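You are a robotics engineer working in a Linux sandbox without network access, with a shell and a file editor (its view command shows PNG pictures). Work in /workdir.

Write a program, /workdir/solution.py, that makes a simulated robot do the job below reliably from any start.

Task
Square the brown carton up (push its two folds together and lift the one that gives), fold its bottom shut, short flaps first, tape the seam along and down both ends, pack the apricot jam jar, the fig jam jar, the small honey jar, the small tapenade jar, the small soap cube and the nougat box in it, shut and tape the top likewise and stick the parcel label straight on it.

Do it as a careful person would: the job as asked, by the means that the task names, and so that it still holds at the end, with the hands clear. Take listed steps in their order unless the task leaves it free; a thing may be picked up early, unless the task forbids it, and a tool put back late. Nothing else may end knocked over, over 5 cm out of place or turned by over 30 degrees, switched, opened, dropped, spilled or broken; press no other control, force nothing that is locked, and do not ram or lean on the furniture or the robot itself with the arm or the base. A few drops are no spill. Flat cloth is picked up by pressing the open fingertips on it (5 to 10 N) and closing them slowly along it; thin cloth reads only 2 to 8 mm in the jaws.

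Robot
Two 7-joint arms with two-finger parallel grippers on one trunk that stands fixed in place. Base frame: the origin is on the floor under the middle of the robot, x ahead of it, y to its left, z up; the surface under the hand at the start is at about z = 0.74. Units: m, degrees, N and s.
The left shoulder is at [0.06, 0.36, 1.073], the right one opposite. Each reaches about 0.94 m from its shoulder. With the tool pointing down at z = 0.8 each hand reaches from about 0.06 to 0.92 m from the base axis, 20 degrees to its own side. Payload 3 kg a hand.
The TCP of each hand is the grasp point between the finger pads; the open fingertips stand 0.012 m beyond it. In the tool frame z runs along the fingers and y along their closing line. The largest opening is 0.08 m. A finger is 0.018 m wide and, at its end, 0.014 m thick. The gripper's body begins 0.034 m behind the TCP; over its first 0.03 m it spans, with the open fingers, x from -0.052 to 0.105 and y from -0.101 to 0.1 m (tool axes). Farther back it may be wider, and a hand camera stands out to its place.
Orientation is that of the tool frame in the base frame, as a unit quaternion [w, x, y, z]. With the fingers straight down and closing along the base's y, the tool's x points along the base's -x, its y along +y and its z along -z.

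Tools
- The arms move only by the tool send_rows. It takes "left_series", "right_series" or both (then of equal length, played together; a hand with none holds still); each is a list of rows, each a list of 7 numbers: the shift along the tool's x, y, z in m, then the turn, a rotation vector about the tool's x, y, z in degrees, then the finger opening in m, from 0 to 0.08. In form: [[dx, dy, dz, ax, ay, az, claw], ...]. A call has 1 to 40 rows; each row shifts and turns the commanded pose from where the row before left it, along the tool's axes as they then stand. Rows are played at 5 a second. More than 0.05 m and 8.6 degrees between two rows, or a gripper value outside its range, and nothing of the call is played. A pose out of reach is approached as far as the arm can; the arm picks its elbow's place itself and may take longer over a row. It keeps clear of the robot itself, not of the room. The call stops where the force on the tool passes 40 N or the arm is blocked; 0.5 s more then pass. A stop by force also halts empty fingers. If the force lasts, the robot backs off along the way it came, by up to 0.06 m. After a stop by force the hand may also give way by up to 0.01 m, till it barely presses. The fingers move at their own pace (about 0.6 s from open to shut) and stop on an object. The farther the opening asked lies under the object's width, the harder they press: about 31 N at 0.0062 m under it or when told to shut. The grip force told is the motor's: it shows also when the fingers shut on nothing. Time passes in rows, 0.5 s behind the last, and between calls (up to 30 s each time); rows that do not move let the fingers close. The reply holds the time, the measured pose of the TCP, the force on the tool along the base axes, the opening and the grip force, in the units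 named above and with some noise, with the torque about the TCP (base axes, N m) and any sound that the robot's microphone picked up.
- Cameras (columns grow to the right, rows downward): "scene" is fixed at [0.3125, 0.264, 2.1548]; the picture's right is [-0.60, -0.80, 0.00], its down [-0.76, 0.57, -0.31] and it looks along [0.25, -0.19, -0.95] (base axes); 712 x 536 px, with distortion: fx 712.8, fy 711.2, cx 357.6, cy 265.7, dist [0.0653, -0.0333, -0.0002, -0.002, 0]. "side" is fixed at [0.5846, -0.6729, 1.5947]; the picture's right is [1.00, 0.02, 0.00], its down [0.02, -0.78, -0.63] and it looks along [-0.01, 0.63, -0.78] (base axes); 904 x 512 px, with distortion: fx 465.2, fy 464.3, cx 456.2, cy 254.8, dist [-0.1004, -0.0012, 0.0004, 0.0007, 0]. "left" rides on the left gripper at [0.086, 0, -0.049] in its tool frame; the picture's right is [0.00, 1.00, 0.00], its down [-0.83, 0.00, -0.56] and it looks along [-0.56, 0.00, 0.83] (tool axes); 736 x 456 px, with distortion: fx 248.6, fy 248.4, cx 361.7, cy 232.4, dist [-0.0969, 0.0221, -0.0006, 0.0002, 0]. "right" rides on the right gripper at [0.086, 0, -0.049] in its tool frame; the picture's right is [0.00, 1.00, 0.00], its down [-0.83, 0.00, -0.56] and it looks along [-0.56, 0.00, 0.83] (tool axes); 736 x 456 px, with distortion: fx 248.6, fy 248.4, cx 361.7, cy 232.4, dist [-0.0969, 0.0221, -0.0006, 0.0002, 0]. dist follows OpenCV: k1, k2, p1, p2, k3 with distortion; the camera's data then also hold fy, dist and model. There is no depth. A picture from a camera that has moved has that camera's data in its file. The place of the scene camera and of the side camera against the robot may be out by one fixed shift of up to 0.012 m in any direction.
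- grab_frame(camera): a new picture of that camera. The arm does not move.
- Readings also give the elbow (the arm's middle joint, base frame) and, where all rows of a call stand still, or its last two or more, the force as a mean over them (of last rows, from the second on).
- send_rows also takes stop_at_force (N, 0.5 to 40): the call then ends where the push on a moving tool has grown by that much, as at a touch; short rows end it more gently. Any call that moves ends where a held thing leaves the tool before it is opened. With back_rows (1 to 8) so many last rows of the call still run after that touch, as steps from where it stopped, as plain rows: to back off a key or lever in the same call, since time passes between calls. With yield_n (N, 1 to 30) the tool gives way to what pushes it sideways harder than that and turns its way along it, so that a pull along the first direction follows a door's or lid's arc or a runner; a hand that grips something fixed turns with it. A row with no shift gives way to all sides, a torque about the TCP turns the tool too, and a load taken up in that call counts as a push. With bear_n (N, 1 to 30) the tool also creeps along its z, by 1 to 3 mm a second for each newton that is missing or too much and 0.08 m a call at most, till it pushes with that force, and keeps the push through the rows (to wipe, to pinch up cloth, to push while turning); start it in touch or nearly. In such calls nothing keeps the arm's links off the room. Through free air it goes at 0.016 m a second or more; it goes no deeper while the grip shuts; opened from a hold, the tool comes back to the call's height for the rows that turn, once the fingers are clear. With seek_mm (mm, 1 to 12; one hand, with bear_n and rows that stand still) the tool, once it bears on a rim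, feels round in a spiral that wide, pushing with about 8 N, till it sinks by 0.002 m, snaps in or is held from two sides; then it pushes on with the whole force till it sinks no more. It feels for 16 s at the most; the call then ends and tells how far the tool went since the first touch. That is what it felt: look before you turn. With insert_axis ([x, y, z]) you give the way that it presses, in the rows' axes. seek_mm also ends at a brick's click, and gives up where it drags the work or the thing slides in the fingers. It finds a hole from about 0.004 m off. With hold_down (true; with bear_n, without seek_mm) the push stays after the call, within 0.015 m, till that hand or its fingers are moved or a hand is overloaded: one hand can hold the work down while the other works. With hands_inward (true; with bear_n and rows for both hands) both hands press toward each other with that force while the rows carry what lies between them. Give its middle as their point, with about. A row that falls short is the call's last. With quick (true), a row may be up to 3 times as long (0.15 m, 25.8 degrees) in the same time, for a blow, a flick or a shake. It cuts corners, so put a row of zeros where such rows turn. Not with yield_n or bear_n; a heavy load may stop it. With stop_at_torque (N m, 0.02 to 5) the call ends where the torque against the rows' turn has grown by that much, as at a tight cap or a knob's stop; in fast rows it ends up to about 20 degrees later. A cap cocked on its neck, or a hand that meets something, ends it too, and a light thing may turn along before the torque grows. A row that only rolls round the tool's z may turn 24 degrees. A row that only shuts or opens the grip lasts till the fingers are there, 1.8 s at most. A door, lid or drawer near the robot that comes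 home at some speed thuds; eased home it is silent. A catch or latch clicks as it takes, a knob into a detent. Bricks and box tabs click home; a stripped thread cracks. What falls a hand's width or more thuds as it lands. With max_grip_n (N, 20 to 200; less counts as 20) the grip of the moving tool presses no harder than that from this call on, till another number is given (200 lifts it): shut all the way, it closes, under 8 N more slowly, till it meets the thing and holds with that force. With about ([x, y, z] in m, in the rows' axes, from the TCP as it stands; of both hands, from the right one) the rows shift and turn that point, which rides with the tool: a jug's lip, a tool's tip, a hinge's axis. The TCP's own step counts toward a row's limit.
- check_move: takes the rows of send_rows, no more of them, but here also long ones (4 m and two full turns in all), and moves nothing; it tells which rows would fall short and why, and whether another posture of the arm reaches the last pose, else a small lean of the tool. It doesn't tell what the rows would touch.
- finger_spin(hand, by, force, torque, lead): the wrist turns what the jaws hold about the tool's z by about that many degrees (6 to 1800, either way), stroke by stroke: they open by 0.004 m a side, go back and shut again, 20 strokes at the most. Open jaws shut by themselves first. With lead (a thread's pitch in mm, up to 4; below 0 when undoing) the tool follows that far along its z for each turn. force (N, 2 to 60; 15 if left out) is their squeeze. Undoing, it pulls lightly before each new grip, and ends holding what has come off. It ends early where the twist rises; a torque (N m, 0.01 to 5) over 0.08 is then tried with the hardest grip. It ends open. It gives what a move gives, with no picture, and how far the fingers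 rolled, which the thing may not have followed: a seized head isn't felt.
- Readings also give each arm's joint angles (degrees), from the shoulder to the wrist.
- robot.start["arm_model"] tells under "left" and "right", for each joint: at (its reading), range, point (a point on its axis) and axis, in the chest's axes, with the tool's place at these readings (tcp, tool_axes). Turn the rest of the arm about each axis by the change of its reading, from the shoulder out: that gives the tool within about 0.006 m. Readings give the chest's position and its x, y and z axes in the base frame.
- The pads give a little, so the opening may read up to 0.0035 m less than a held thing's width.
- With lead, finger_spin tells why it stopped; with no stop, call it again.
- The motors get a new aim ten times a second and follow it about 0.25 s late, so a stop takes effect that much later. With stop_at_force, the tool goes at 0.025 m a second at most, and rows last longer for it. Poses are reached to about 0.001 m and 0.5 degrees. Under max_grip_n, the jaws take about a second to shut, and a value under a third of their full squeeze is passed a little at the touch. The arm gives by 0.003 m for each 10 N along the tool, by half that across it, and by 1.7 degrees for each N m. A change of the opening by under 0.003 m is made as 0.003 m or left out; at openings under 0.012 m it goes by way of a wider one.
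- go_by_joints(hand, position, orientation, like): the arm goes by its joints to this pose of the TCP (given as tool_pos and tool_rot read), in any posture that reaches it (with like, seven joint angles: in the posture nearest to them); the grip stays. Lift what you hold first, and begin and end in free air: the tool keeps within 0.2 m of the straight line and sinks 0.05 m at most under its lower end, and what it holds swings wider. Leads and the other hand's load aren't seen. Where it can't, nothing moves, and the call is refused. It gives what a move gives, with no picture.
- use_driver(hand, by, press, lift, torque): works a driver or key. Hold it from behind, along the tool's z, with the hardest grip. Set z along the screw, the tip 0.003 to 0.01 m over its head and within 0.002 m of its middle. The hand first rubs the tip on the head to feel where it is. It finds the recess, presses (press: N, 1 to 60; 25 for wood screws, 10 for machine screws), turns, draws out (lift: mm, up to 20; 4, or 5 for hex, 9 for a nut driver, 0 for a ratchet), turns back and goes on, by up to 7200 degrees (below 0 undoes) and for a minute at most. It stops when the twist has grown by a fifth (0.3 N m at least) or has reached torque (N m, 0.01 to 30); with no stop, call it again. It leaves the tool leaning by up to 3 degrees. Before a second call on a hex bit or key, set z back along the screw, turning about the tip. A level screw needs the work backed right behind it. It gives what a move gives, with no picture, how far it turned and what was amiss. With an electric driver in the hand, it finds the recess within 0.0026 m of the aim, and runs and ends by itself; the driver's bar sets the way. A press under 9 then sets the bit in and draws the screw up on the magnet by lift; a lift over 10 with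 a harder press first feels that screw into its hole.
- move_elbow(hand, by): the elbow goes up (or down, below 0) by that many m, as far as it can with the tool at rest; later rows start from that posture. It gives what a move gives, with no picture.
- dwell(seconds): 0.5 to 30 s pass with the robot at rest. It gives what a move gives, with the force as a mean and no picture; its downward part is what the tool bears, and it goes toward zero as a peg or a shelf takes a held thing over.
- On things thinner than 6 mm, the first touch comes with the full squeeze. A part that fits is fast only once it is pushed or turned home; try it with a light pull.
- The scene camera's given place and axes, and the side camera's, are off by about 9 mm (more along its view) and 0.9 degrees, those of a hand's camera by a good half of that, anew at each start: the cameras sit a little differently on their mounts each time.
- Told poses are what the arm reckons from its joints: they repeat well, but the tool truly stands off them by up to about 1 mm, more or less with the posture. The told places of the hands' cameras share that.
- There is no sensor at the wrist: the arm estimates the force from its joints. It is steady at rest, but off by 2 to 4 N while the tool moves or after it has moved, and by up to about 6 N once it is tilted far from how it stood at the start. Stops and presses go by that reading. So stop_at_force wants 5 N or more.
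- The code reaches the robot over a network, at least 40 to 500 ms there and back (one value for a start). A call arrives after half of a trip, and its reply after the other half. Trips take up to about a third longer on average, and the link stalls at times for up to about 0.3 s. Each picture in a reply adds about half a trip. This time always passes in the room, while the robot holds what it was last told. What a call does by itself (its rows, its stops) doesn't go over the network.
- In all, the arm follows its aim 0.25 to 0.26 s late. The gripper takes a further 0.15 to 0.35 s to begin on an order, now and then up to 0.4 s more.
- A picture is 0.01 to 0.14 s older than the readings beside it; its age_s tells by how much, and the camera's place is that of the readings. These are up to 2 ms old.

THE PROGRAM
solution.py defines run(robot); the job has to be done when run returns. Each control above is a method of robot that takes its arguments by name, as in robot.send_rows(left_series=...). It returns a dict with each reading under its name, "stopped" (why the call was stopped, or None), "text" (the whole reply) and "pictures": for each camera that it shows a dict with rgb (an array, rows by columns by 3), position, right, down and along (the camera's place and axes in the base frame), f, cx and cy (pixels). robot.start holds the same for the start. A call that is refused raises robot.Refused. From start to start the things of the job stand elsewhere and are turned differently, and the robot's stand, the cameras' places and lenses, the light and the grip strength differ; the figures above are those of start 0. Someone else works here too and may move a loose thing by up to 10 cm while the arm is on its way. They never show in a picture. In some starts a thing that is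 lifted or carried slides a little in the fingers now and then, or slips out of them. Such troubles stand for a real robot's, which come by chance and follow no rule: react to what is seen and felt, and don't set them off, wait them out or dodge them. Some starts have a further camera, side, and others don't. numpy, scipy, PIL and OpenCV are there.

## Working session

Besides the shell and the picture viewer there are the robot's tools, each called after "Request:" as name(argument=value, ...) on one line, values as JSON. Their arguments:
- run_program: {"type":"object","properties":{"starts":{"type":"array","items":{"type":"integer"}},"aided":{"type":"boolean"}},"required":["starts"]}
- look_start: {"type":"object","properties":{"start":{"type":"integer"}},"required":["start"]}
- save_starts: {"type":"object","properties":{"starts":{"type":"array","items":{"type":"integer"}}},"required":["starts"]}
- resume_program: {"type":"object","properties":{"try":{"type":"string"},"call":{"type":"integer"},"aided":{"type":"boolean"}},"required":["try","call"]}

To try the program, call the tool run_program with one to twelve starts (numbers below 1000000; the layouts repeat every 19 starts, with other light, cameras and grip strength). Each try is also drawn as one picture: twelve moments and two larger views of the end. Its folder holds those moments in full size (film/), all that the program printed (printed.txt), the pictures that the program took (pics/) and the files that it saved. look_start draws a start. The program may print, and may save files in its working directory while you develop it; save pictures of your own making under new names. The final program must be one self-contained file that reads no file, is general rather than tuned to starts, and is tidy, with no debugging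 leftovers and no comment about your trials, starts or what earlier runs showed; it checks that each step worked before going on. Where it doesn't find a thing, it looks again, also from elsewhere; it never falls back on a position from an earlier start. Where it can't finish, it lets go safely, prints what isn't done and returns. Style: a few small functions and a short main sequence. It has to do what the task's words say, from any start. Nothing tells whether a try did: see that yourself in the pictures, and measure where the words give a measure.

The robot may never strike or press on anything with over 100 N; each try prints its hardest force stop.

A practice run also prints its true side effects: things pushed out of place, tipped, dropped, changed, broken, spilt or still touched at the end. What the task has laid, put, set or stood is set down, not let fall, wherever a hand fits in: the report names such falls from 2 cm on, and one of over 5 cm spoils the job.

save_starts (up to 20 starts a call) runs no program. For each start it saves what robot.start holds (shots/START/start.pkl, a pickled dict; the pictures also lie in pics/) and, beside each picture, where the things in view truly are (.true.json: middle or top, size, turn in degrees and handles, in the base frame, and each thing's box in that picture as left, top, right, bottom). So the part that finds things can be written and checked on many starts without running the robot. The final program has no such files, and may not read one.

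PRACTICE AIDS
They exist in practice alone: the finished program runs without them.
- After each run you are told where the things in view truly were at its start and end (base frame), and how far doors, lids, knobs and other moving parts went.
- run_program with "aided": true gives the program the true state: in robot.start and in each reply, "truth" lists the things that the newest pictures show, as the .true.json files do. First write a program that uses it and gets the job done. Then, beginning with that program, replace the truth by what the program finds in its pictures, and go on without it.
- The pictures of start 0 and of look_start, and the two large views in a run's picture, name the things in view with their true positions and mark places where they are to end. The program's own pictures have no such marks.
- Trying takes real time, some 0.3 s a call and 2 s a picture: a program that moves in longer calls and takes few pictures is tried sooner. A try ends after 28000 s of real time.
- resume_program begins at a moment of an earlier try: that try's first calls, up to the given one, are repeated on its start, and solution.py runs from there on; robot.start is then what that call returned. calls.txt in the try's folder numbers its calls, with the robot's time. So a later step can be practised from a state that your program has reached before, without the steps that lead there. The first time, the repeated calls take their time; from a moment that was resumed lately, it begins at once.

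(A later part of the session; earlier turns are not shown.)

View /workdir/v/a.png

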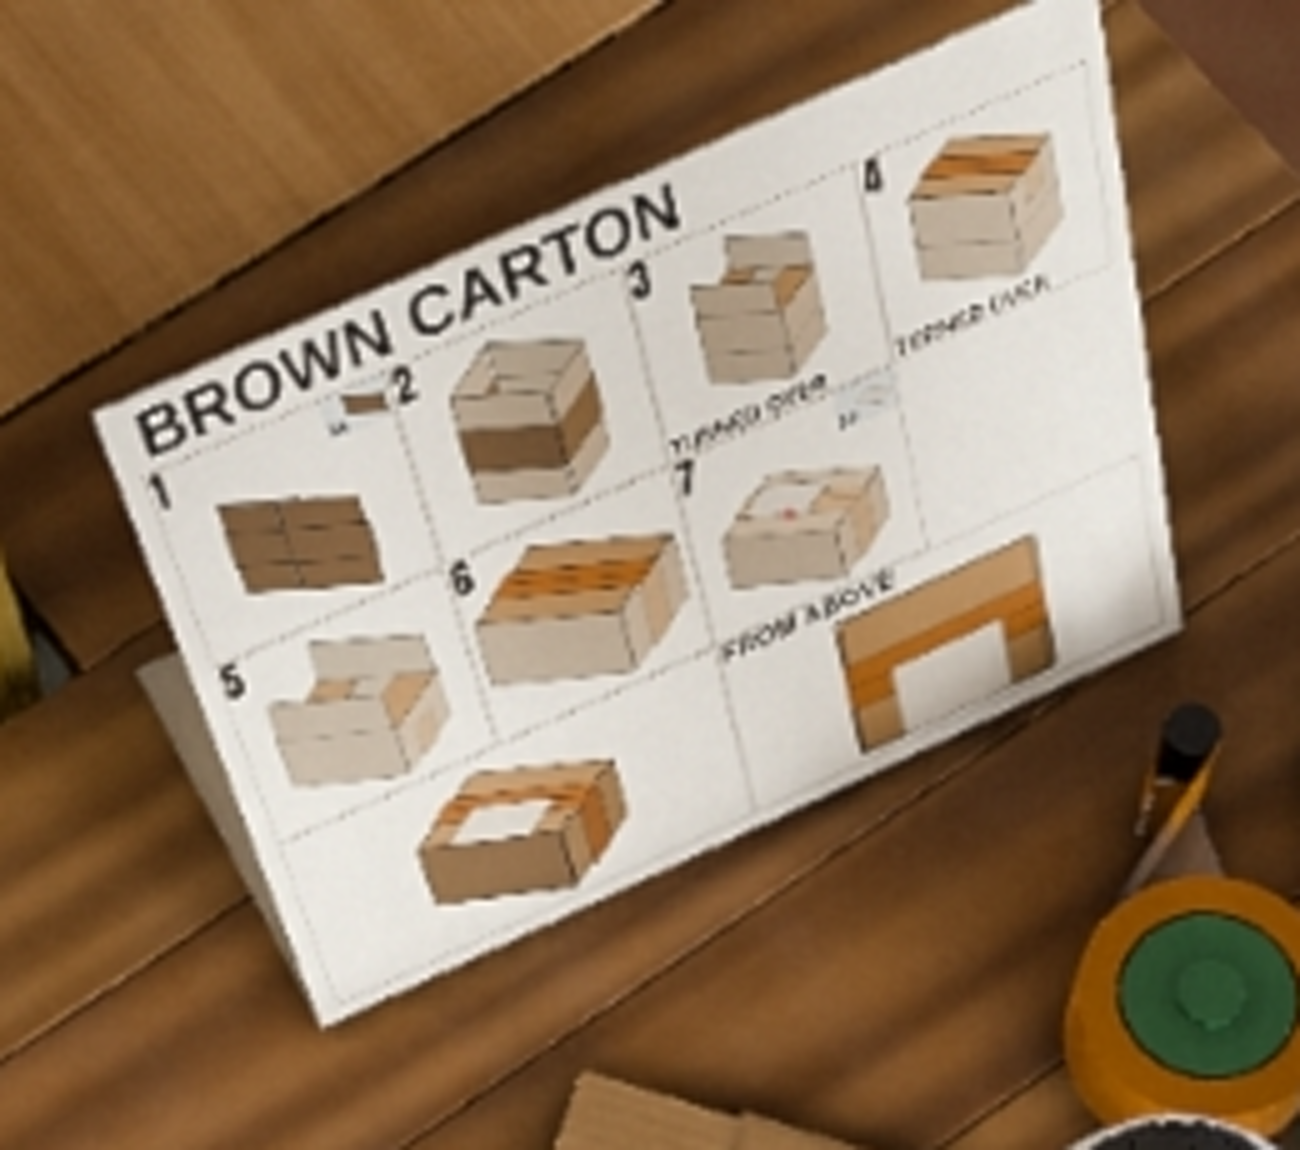

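View /workdir/v/b.png

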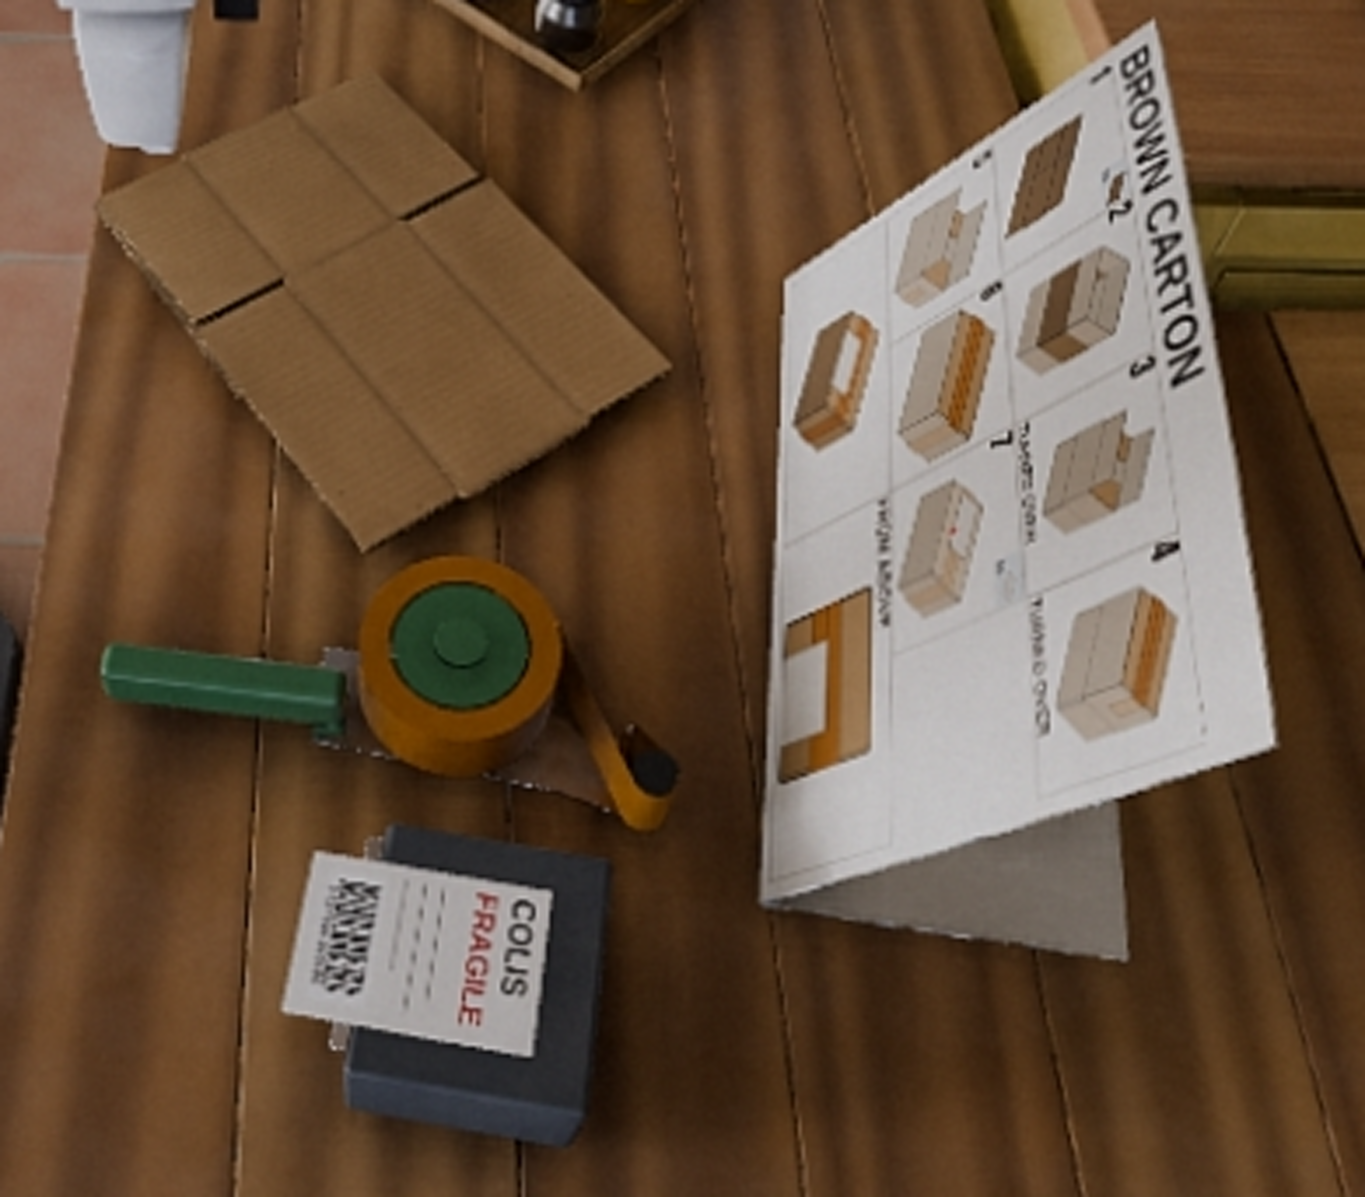

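View /workdir/v/m0.png

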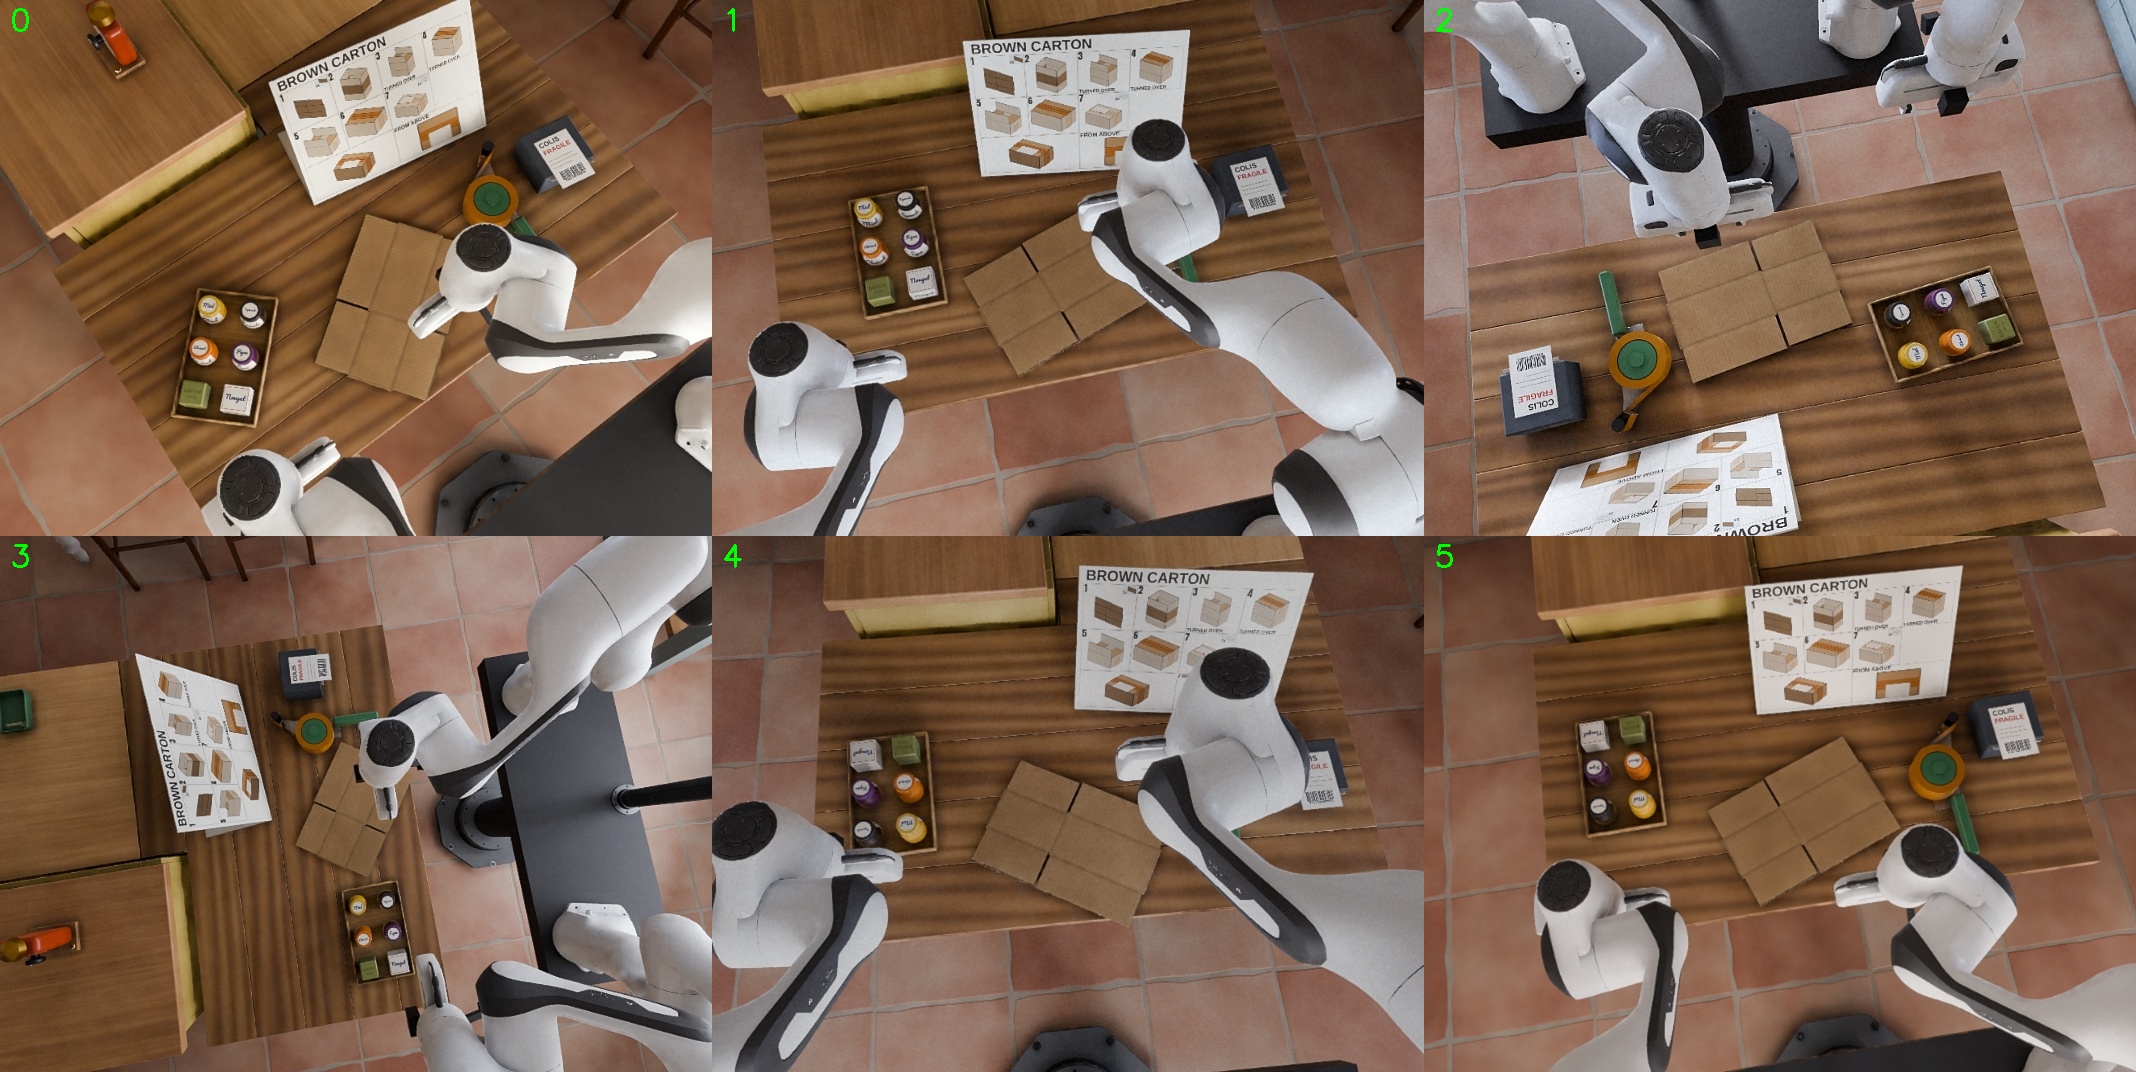

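```bash
cd /workdir; cat > lib.py <<'E'
import pickle, cv2, numpy as np, json
def proj(c,P):
    P=np.asarray(P,float); d=P-np.array(c['position'])
    z=d@np.array(c['along']); x=d@np.array(c['right'])/z; y=d@np.array(c['down'])/z
    k1,k2,p1,p2,k3=c.get('dist',[0]*5); r2=x*x+y*y; g=1+k1*r2+k2*r2*r2+k3*r2**3
    xd=x*g+2*p1*x*y+p2*(r2+2*x*x); yd=y*g+p1*(r2+2*y*y)+2*p2*x*y
    return np.stack([c['cx']+c['f']*xd,c['cy']+c.get('fy',c['f'])*yd],-1)
def ray(c,uv):
    K=np.array([[c['f'],0,c['cx']],[0,c.get('fy',c['f']),c['cy']],[0,0,1]])
    n=cv2.undistortPointsIter(np.array(uv,float).reshape(-1,1,2),K,np.array(c['dist'],float),None,None,(3,50,1e-9)).reshape(-1,2)
    return n[:,:1]*np.array(c['right'])+n[:,1:]*np.array(c['down'])+np.array(c['along'])
def onz(c,uv,z):
    r=ray(c,uv); p=np.array(c['position']); return p+r*((z-p[2])/r[:,2:])
def top(c,z,x0=0.3,x1=1.1,y0=-0.65,y1=0.65,s=0.002):
    xs=np.arange(x1,x0,-s); ys=np.arange(y1,y0,-s)
    X,Y=np.meshgrid(xs,ys,indexing='ij')
    uv=proj(c,np.stack([X,Y,X*0+z],-1)).astype(np.float32)
    return cv2.remap(c['rgb'],uv[...,0],uv[...,1],cv2.INTER_CUBIC)
def loadpic(p):
    c=json.load(open(p.replace('.png','.json'))); c['rgb']=cv2.imread(p)[:,:,::-1].copy(); return c
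def start(i): return pickle.load(open(f'shots/{i}/start.pkl','rb'))
def truth(i):
    T={}
    for cam in ('left','right','side','scene'):
        try:
            for t in json.load(open(f'shots/{i}/pics/000_{cam}.true.json'))['things']: T[t['name']]=t
        except FileNotFoundError: pass
    return T
def grid(ims,n):
    ims=list(ims)
    while len(ims)%n: ims.append(ims[0]*0)
    return np.vstack([np.hstack(ims[k:k+n]) for k in range(0,len(ims),n)])
E
python3 -c "
from lib import *
ims=[]
for i in range(19):
    s=start(i);T=truth(i)
    im=top(s['pictures']['side'],0.745,s=0.0026)[:,:,::-1].copy()
    cv2.putText(im,str(i),(10,30),0,1,(0,255,0),2)
    ims.append(im)
    c=T['brown carton'];l=T.get('parcel label',{})
    print(i,c['centre'],c['size'],c['yaw'],T['brown carton inside']['size'],T['brown carton inside']['top'],'lab',l.get('centre'),l.get('size'),l.get('yaw'),'fig',T['fig jam jar']['centre'],T['fig jam jar']['yaw'],T['fig jam jar']['size'],T['nougat box']['size'],[T[k]['now'] for k in T if 'wall' in k], [k[13:] for k in T if 'wall' in k])
cv2.imwrite('v/a.png',grid(ims,4))
"
```

```text
0 [0.552, 0.057, 0.741] [0.2, 0.095, 0.003] -55.0 [0.188, 0.128] [0.517, 0.033, 0.813] lab [0.62, -0.454, 0.815] [0.076, 0.114, 0.0] -99.0 fig [0.677, 0.305, 0.774] -134.0 [0.049, 0.049, 0.058] [0.05, 0.05, 0.04] [2.0, 178.0] ['left wall', 'back wall']
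1 [0.616, -0.018, 0.741] [0.2, 0.095, 0.003] -71.0 [0.188, 0.128] [0.576, -0.032, 0.813] lab [0.74, -0.507, 0.815] [0.076, 0.114, 0.0] -87.0 fig [0.779, 0.191, 0.774] -89.0 [0.049, 0.049, 0.058] [0.05, 0.05, 0.04] [178.0, 2.0] ['back wall', 'left wall']
2 [0.615, 0.085, 0.741] [0.2, 0.095, 0.003] -81.0 [0.188, 0.128] [0.573, 0.078, 0.813] lab [0.714, -0.402, 0.815] [0.076, 0.114, 0.0] -87.0 fig [0.707, 0.371, 0.774] -174.0 [0.049, 0.049, 0.058] [0.05, 0.05, 0.04] [178.0, 2.0, 2.0] ['back wall', 'right wall', 'left wall']
3 [0.666, -0.041, 0.741] [0.2, 0.095, 0.003] -123.0 [0.188, 0.128] [0.631, -0.018, 0.813] lab [0.689, -0.509, 0.815] [0.076, 0.114, 0.0] -92.0 fig [0.579, 0.255, 0.774] -179.0 [0.049, 0.049, 0.058] [0.05, 0.05, 0.04] [178.0, 2.0] ['back wall', 'right wall']
4 [0.647, 0.027, 0.741] [0.2, 0.095, 0.003] -119.0 [0.188, 0.128] [0.61, 0.047, 0.813] lab [0.67, -0.513, 0.815] [0.076, 0.114, 0.0] -89.0 fig [0.74, 0.366, 0.774] 93.0 [0.049, 0.049, 0.058] [0.05, 0.05, 0.04] [178.0, 2.0] ['back wall', 'right wall']
5 [0.607, 0.107, 0.741] [0.2, 0.095, 0.003] -69.0 [0.188, 0.128] [0.568, 0.093, 0.813] lab [0.733, -0.415, 0.815] [0.076, 0.114, 0.0] -88.0 fig [0.792, 0.452, 0.774] 91.0 [0.049, 0.049, 0.058] [0.05, 0.05, 0.04] [2.0, 178.0, 2.0] ['left wall', 'back wall', 'right wall']
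6 [0.562, -0.103, 0.741] [0.2, 0.095, 0.003] -71.0 [0.188, 0.128] [0.523, -0.117, 0.813] lab [0.653, -0.568, 0.815] [0.076, 0.114, 0.0] -73.0 fig [0.747, 0.199, 0.774] 12.0 [0.049, 0.049, 0.058] [0.05, 0.05, 0.04] [178.0, 2.0] ['back wall', 'left wall']
7 [0.631, 0.037, 0.741] [0.2, 0.095, 0.003] -103.0 [0.188, 0.128] [0.59, 0.046, 0.813] lab [0.714, -0.51, 0.815] [0.076, 0.114, 0.0] -90.0 fig [0.79, 0.311, 0.774] -22.0 [0.049, 0.049, 0.058] [0.05, 0.05, 0.04] [178.0, 2.0] ['back wall', 'left wall']Traceback (most recent call last):
  File "<string>", line 9, in <module>
    c=T['brown carton'];l=T.get('parcel label',{})
      ~^^^^^^^^^^^^^^^^
KeyError: 'brown carton'
```

View /workdir/v/a.png

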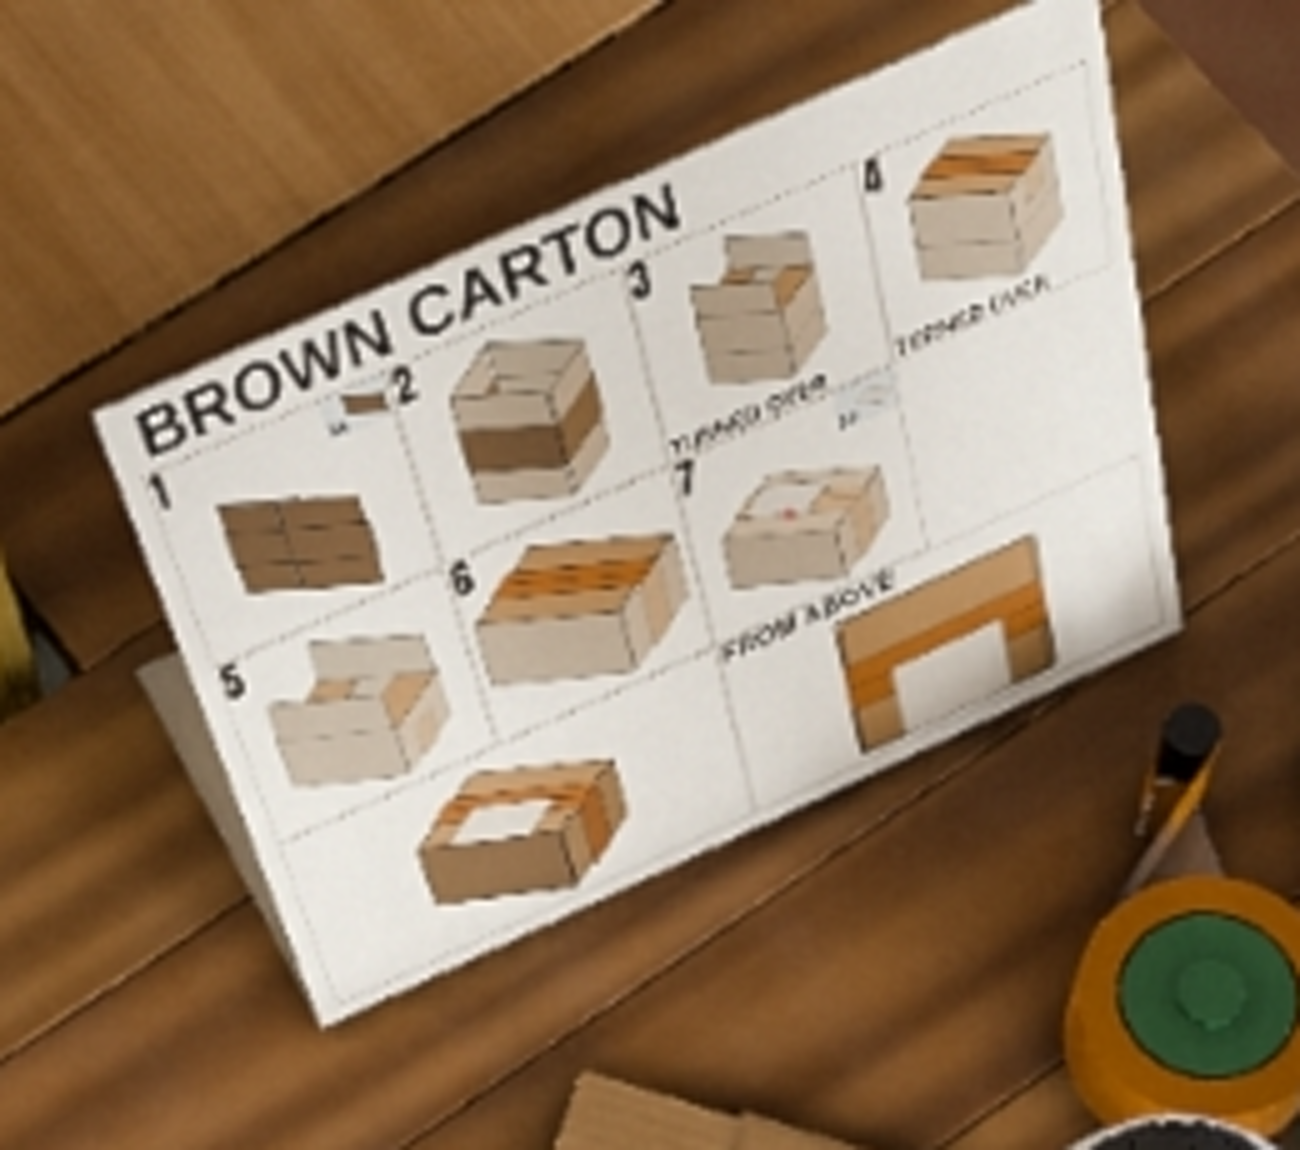

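```bash
cd /workdir; python3 -c "
from lib import *
ims=[]
for i in range(19):
    s=start(i);T=truth(i)
    im=top(s['pictures']['side'],0.745,s=0.003)[:,:,::-1].copy()
    cv2.putText(im,str(i),(10,30),0,1,(0,255,0),2)
    ims.append(im)
    c=T.get('brown carton',{});l=T.get('parcel label',{})
    if i>7: print(i,c.get('centre'),c.get('yaw'),'lab',l.get('centre'),l.get('yaw'),'fig',T['fig jam jar']['centre'],T['fig jam jar']['yaw'],T.get('brown carton back wall',{}).get('centre'),T.get('brown carton back wall',{}).get('axis'))
cv2.imwrite('v/a.png',grid(ims,4))
"
```

```text
8 None None lab [0.689, -0.404, 0.815] -97.0 fig [0.61, 0.389, 0.774] -106.0 [0.598, 0.014, 0.75] [-0.81, 0.59, 0.0]
9 [0.587, 0.035, 0.741] -69.0 lab [0.612, -0.463, 0.815] -83.0 fig [0.62, 0.395, 0.774] 69.0 [0.636, -0.096, 0.75] [-0.94, -0.35, 0.0]
10 [0.607, 0.088, 0.741] -99.0 lab [0.637, -0.414, 0.815] -82.0 fig [0.68, 0.355, 0.774] -137.0 [0.585, -0.05, 0.75] [-0.99, 0.16, 0.0]
11 [0.611, 0.073, 0.741] -16.0 lab [0.674, -0.517, 0.815] -78.0 fig [0.75, 0.296, 0.774] -108.0 None None
12 [0.572, -0.003, 0.741] -95.0 lab [0.636, -0.512, 0.815] -83.0 fig [0.691, 0.179, 0.774] -100.0 [0.559, -0.143, 0.75] [-1.0, 0.09, 0.0]
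13 [0.579, 0.154, 0.741] -90.0 lab [0.64, -0.364, 0.815] -76.0 fig [0.75, 0.419, 0.774] -47.0 [0.58, 0.014, 0.75] [-1.0, -0.01, 0.0]
14 [0.608, 0.136, 0.741] -80.0 lab [0.715, -0.356, 0.815] -107.0 fig [0.671, 0.405, 0.774] -166.0 [0.632, -0.002, 0.75] [-0.99, -0.17, 0.0]
15 [0.653, 0.185, 0.741] -103.0 lab [0.6, -0.363, 0.815] -86.0 fig [0.596, 0.406, 0.774] -86.0 [0.621, 0.048, 0.75] [-0.97, 0.23, 0.0]
16 [0.629, 0.031, 0.741] -82.0 lab [0.598, -0.456, 0.815] -100.0 fig [0.568, 0.341, 0.774] 172.0 [0.649, -0.107, 0.75] [-0.99, -0.14, 0.0]
17 [0.633, 0.06, 0.741] -64.0 lab [0.664, -0.419, 0.815] -75.0 fig [0.654, 0.355, 0.774] 71.0 [0.695, -0.066, 0.75] [-0.9, -0.44, 0.0]
18 [0.612, -0.063, 0.741] -89.0 lab [0.659, -0.562, 0.815] -84.0 fig [0.636, 0.174, 0.774] -134.0 [0.615, -0.203, 0.75] [-1.0, -0.02, 0.0]
```

View /workdir/v/a.png

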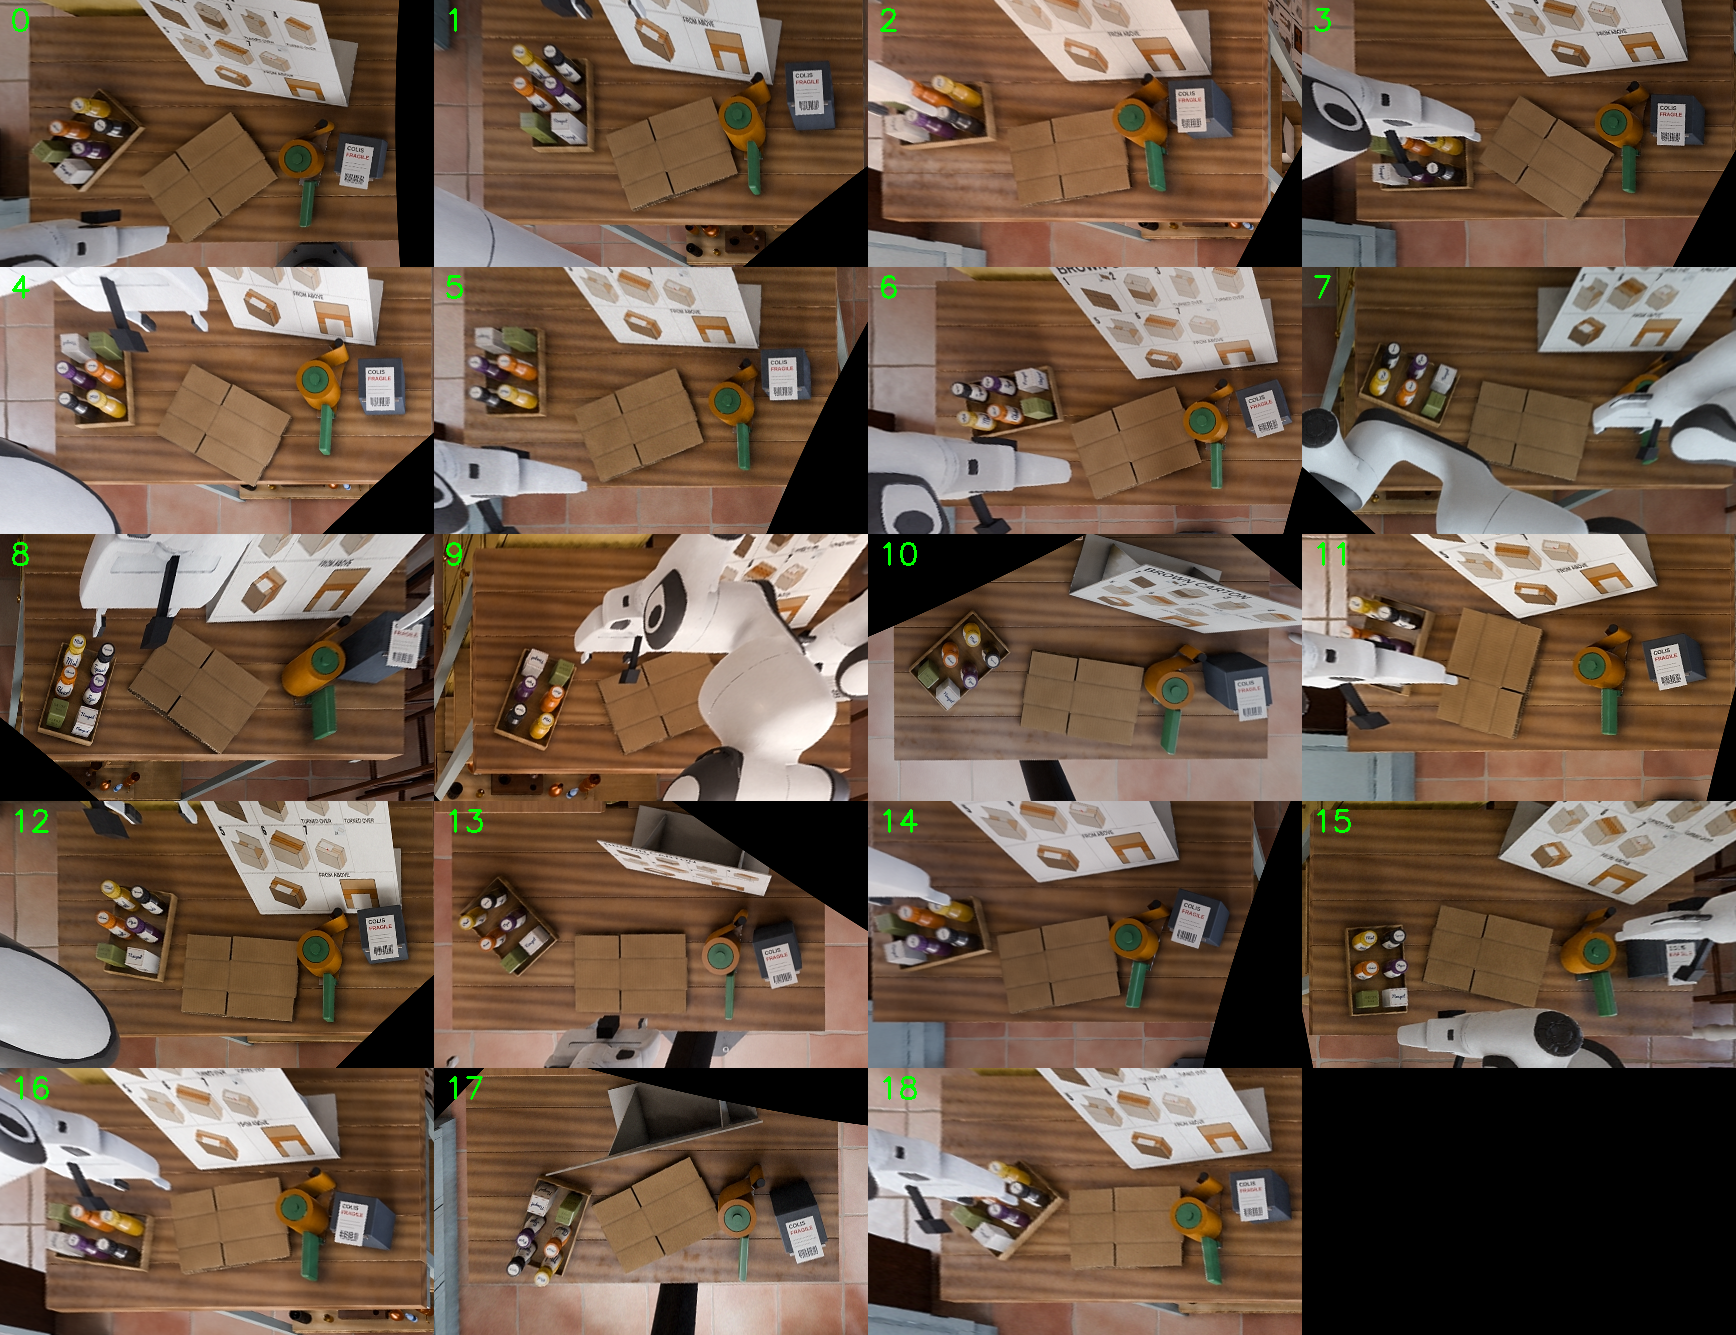

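```bash
cd /workdir; cat > base.py <<'E'
import numpy as np, cv2, json, pickle
from scipy.spatial.transform import Rotation as Rot
np.set_printoptions(precision=4, suppress=True, linewidth=200)
X, Y, Z = np.eye(3)
def unit(v):
    v = np.asarray(v, float); return v / np.linalg.norm(v)
def turn(axis, deg): return Rot.from_rotvec(unit(axis) * np.radians(deg)).as_matrix()
def frame(z, x):
    z = unit(z); x = unit(np.asarray(x, float) - np.dot(x, z) * z)
    return np.column_stack([x, np.cross(z, x), z])
def down(yaw=0): return turn(Z, yaw) @ np.diag([-1., 1, -1])
def quat(R):
    q = Rot.from_matrix(R).as_quat(); return [float(q[3]), float(q[0]), float(q[1]), float(q[2])]
def mat(q): return Rot.from_quat([q[1], q[2], q[3], q[0]]).as_matrix()
def V(*a): return np.array(a, float)
class Bot:
    def __init__(s, robot):
        s.r = robot; s.last = robot.start; s.aim = {}; s.claw = {}; s.truth = {}
        s.take(robot.start)
        for h in ('left', 'right'):
            s.sync(h); s.claw[h] = s.last[h + '_width'] if s.last[h+'_grasp_force']<5 else 0.0
            s.claw[h]=min(0.08,max(0,s.claw[h]))
    def take(s, rep):
        if 'left_tool_pos' in rep: s.last = rep
        for t in rep.get('truth', []) or []: s.truth[t['name']] = t
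        return rep
    def pose(s, h): return np.array(s.last[h + '_tool_pos']), mat(s.last[h + '_tool_rot'])
    def force(s, h): return np.array(s.last[h + '_force'])
    def sync(s, h): s.aim[h] = s.pose(h)
    def move(s, left=None, right=None, v=0.04, w=8.0, **kw):
        """waypoints (pos, R, claw), None keeps"""
        plan = {h: p for h, p in (('left', left), ('right', right)) if p is not None}
        plan = {h: (p if isinstance(p, list) else [p]) for h, p in plan.items()}
        rows = {h: [] for h in plan}
        cur = {h: (*s.aim[h], s.claw[h]) for h in plan}
        for k in range(max(map(len, plan.values()))):
            seg = {}; n = 1
            for h in plan:
                p0, R0, c0 = cur[h]
                wp = tuple(plan[h][k]) if k < len(plan[h]) else ()
                p1, R1, c1 = (wp + (None,) * 3)[:3]
                p1 = p0 if p1 is None else np.asarray(p1, float); R1 = R0 if R1 is None else R1; c1 = c0 if c1 is None else c1
                rv = Rot.from_matrix(R0.T @ R1).as_rotvec()
                n = max(n, int(np.ceil(np.linalg.norm(p1 - p0) / v - 1e-6)), int(np.ceil(np.degrees(np.linalg.norm(rv)) / w - 1e-6)))
                seg[h] = (p0, R0, p1, rv, c1); cur[h] = (p1, R1, c1)
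            for h, (p0, R0, p1, rv, c1) in seg.items():
                for i in range(n):
                    Ri = R0 @ Rot.from_rotvec(rv * i / n).as_matrix()
                    rows[h].append([*map(float, Ri.T @ (p1 - p0) / n), *map(float, np.degrees(rv) / n), float(c1)])
        N = len(next(iter(rows.values())))
        for a in range(0, N, 40):
            rep = s.take(s.r.send_rows(**{h + '_series': rows[h][a:a + 40] for h in rows}, **kw))
            if rep['stopped']: break
        for h in plan:
            s.aim[h] = cur[h][:2]; s.claw[h] = cur[h][2]
            if rep['stopped'] or 'bear_n' in kw or 'yield_n' in kw: s.sync(h)
        if rep['stopped']: print('STOPPED', rep['stopped'])
        return rep
    def go(s, h, p=None, R=None, c=None, **kw): return s.move(**{h: (p, R, c)}, **kw)
    def joints(s, h, p, R, like=None):
        kw = {} if like is None else {'like': [float(a) for a in like]}
        rep = s.take(s.r.go_by_joints(hand=h, position=[float(a) for a in p], orientation=quat(R), **kw))
        s.sync(h); return rep
    def look(s, cam): return s.take(s.r.grab_frame(camera=cam))['pictures'][cam]
    def show(s, tag=''):
        print(tag, 't=%.1f' % s.last['clock'], *[f"| {h[0]} {s.pose(h)[0]} err {1000*(s.pose(h)[0]-s.aim[h][0]).round(4)} F {s.force(h)} w {s.last[h+'_width']} g {s.last[h+'_grasp_force']} q {s.last[h+'_joint angles']}" for h in ('left', 'right')])
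    def carton(s):
        print('   ', {k[13:].replace(' flap','').replace(' wall',''): t['now'] for k, t in s.truth.items() if 'now' in t}, {k: s.truth.get('brown carton', {}).get(k) for k in ('centre', 'yaw', 'tilt','size')})
def camat(R, eye):
    return np.asarray(eye, float) - R @ V(0.086, 0, -0.049)
E
cat > e.py <<'E'
def run(robot):
    b = Bot(robot)
    r = b.go('left', V(0.45, 0.3, 1.0), down(0))
    print(r['text'], list(r), list(r['pictures']))
    R = turn(Y, 34) @ down(0)
    b.go('right', camat(R, V(0.60, -0.30, 1.02)), R); b.show()
    r = b.r.grab_frame(camera='right'); print(r['text'], list(r)); print(r.get('truth'))
    b.go('right', camat(R, V(0.69, -0.33, 0.93)), R); b.show(); b.look('right')
    b.go('right', camat(R, V(0.62, -0.45, 1.0)), R); b.show(); b.look('right')
    R = down(0)
    b.go('right', V(0.5, -0.42, 0.9), R); b.show(); b.look('right')
    R = turn(Y, -35) @ down(0)
    b.go('right', V(0.70, -0.18, 1.02), R); b.show(); b.look('right')
    R = down(-90)
    b.go('right', V(0.68, -0.2, 1.0), down(-45));b.go('right', V(0.68, -0.25, 0.86), R); b.show(); b.look('right')
    b.look('side'); b.look('scene')
E
cat base.py e.py > solution.py
```

```text
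(no output)
```

Request:
run_program(starts=[0], aided=true)

```text
start 0: the program ran to its end; ended at 24 s after 16 calls; force stops 0; side effects: none; picture: runs/002_start0/film.png
truly, at the start (base frame, m): brown carton middle [0.552, 0.057, 0.741], turned -55.0 degrees; apricot jam jar middle [0.734, 0.365, 0.774], turned -134.0 degrees; brown carton inside top [0.517, 0.033, 0.813], turned -55.0 degrees; fig jam jar middle [0.677, 0.305, 0.774], turned -134.0 degrees; small honey jar middle [0.796, 0.306, 0.774], turned -134.0 degrees; small tapenade jar middle [0.739, 0.247, 0.774], turned -134.0 degrees; small soap cube middle [0.673, 0.423, 0.767], turned -134.0 degrees; nougat box middle [0.616, 0.364, 0.765], turned -134.0 degrees; parcel label middle [0.62, -0.454, 0.815], turned -99.0 degrees; brown carton front bottom flap middle [0.484, 0.009, 0.741], turned to 0.0 degrees (shut 90.0, open 0.0); brown carton left bottom flap middle [0.469, 0.036, 0.747], turned to 0.0 degrees (shut 90.0, open 0.0); brown carton back bottom flap middle [0.564, -0.105, 0.75], turned to 0.0 degrees (shut 90.0, open 0.0); brown carton left wall middle [0.534, 0.081, 0.747], turned to 2.0 degrees (shut 90.0, open 0.0); brown carton back wall middle [0.632, -0.058, 0.75], turned to 178.0 degrees (shut 90.0, open 0.0); brown carton left top flap middle [0.599, 0.127, 0.747], turned to 0.0 degrees (shut 90.0, open 0.0); brown carton front top flap middle [0.619, 0.104, 0.741], turned to 0.0 degrees (shut 90.0, open 0.0)
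truly, at the end (base frame, m): brown carton middle [0.552, 0.057, 0.741], turned -55.0 degrees; apricot jam jar middle [0.734, 0.365, 0.774], turned -134.0 degrees; brown carton inside top [0.517, 0.033, 0.813], turned -55.0 degrees; fig jam jar middle [0.677, 0.305, 0.774], turned -134.0 degrees; small honey jar middle [0.796, 0.306, 0.774], turned -134.0 degrees; small tapenade jar middle [0.739, 0.247, 0.774], turned -134.0 degrees; small soap cube middle [0.673, 0.423, 0.767], turned -134.0 degrees; nougat box middle [0.616, 0.364, 0.765], turned -134.0 degrees; parcel label middle [0.62, -0.454, 0.815], turned -99.0 degrees; green tape gun middle [0.606, -0.292, 0.769], turned -6.0 degrees; brown carton right bottom flap middle [0.584, -0.128, 0.744], turned to -0.0 degrees (shut 90.0, open 0.0); brown carton right wall middle [0.649, -0.082, 0.744], turned to 2.0 degrees (shut 90.0, open 0.0); brown carton back bottom flap middle [0.564, -0.105, 0.75], turned to 0.0 degrees (shut 90.0, open 0.0); brown carton back wall middle [0.632, -0.058, 0.75], turned to 178.0 degrees (shut 90.0, open 0.0); label feeder middle [0.646, -0.458, 0.777], turned -99.0 degrees; carton leaflet middle [0.928, -0.216, 0.873], turned -100.0 degrees
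truly, parts that move: brown carton front bottom flap turns from 90 (shut) to 0 (open) degrees: 0 at the start, 0 to 0 on the way, 0 at the end; brown carton left bottom flap turns from 90 (shut) to 0 (open) degrees: 0 at the start, 0 to 0 on the way, 0 at the end; brown carton back bottom flap turns from 90 (shut) to 0 (open) degrees: 0 at the start, 0 to 0 on the way, 0 at the end; brown carton left wall turns from 90 (shut) to 0 (open) degrees: 2 at the start, 2 to 2 on the way, 2 at the end; brown carton back wall turns from 90 (shut) to 0 (open) degrees: 178 at the start, 178 to 178 on the way, 178 at the end; brown carton left top flap turns from 90 (shut) to 0 (open) degrees: 0 at the start, 0 to 0 on the way, 0 at the end; brown carton front top flap turns from 90 (shut) to 0 (open) degrees: 0 at the start, 0 to 0 on the way, 0 at the end; brown carton right bottom flap turns from 90 (shut) to 0 (open) degrees: -0 at the start, -0 to -0 on the way, -0 at the end
 'tilt': 0, 'foot_top_z': [0.74, 0.798], 'handles': [[0.511, -0.299, 0.769]]}, {'name': 'label feeder', 'centre': [0.646, -0.458, 0.777], 'size': [0.12, 0.118, 0.075], 'yaw': -99.0, 'tilt': 0, 'foot_top_z': [0.74, 0.815]}, {'name': 'brown carton right bottom flap', 'centre': [0.584, -0.128, 0.744], 'handles': [[0.549, -0.125, 0.743]], 'moves': 'turns', 'axis': [-0.57, 0.82, -0.03], 'pivot': [0.613, -0.108, 0.744], 'now': -0.0, 'shut_open': [90.0, 0.0]}, {'name': 'brown carton back bottom flap', 'centre': [0.564, -0.105, 0.75], 'handles': [[0.561, -0.147, 0.75]], 'moves': 'turns', 'axis': [0.58, -0.82, 0.0], 'pivot': [0.593, -0.085, 0.75], 'now': 0.0, 'shut_open': [90.0, 0.0]}, {'name': 'brown carton right wall', 'centre': [0.649, -0.082, 0.744], 'moves': 'turns', 'axis': [-0.82, -0.58, 0.0], 'pivot': [0.609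, -0.025, 0.743], 'now': 2.0, 'shut_open': [90.0, 0.0]}, {'name': 'brown carton back wall', 'centre': [0.632, -0.058, 0.75], 'moves': 'turns', 'axis': [-0.82, -0.58, 0.0], 'pivot': [0.689, -0.139, 0.748], 'now': 178.0, 'shut_open': [90.0, 0.0]}, {'name': 'carton leaflet', 'centre': [0.928, -0.216, 0.873], 'size': [0.42, 0.193, 0.265], 'yaw': -100.0, 'tilt': 0, 'foot_top_z': [0.74, 1.005]}]
 t=7.2 | l [0.4501 0.2999 1.0003] err [ 0.1 -0.1  0.3] F [ 1.6 -0.1 -1.2] w 0.08 g 0.1 q [-1.9, -21.5, 10.8, 152.2, 5.2, 49.1, 4.8] | r [ 0.7336 -0.3299  0.8408] err [-0.3  0.1 -0.5] F [-0.5  1.9 -2.2] w 0.08 g 0.1 q [4.0, 71.2, -4.9, 36.2, 5.3, 106.7, 0.9]
 t=9.8 | l [0.4499 0.2996 1.0004] err [-0.1 -0.4  0.4] F [0.4 1.4 0.6] w 0.08 g 0.0 q [-1.8, -21.4, 10.8, 152.1, 5.2, 49.2, 4.8] | r [ 0.6633 -0.4495  0.9117] err [-0.6  0.5  0.4] F [-0.9  1.9  0. ] w 0.08 g 0.0 q [-0.6, 43.4, -9.0, 76.2, 1.1, 94.4, -9.3]
 t=13.1 | l [0.45   0.3001 1.0003] err [0.  0.1 0.3] F [ 0.   0.9 -1.3] w 0.08 g 0.1 q [-1.9, -21.4, 10.8, 152.1, 5.1, 49.1, 4.8] | r [ 0.5001 -0.42    0.9003] err [0.1 0.  0.3] F [ 0.4  0.8 -1. ] w 0.08 g 0.0 q [1.9, 0.1, -9.7, 147.8, 0.3, 32.2, -8.1]
 t=16.4 | l [0.4499 0.2999 1.0005] err [-0.1 -0.1  0.5] F [ 0.7  1.8 -1.4] w 0.08 g 0.2 q [-1.9, -21.4, 10.8, 152.2, 5.1, 49.1, 4.8] | r [ 0.7013 -0.1803  1.0207] err [ 1.3 -0.3  0.7] F [ 0.  -1.1 -0.6] w 0.08 g 0.0 q [20.9, 13.2, -6.9, 121.1, -30.4, 13.6, 42.3]
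 t=21.7 | l [0.4498 0.3001 1.0003] err [-0.2  0.1  0.3] F [ 1.4  0.8 -1.1] w 0.08 g 0.1 q [-1.9, -21.4, 10.8, 152.1, 5.1, 49.1, 4.8] | r [ 0.6806 -0.2498  0.8606] err [0.6 0.2 0.6] F [ 0.5  0.2 -0.3] w 0.08 g 0.0 q [21.0, 30.6, -11.6, 109.3, 9.2, 40.9, 94.3]
```

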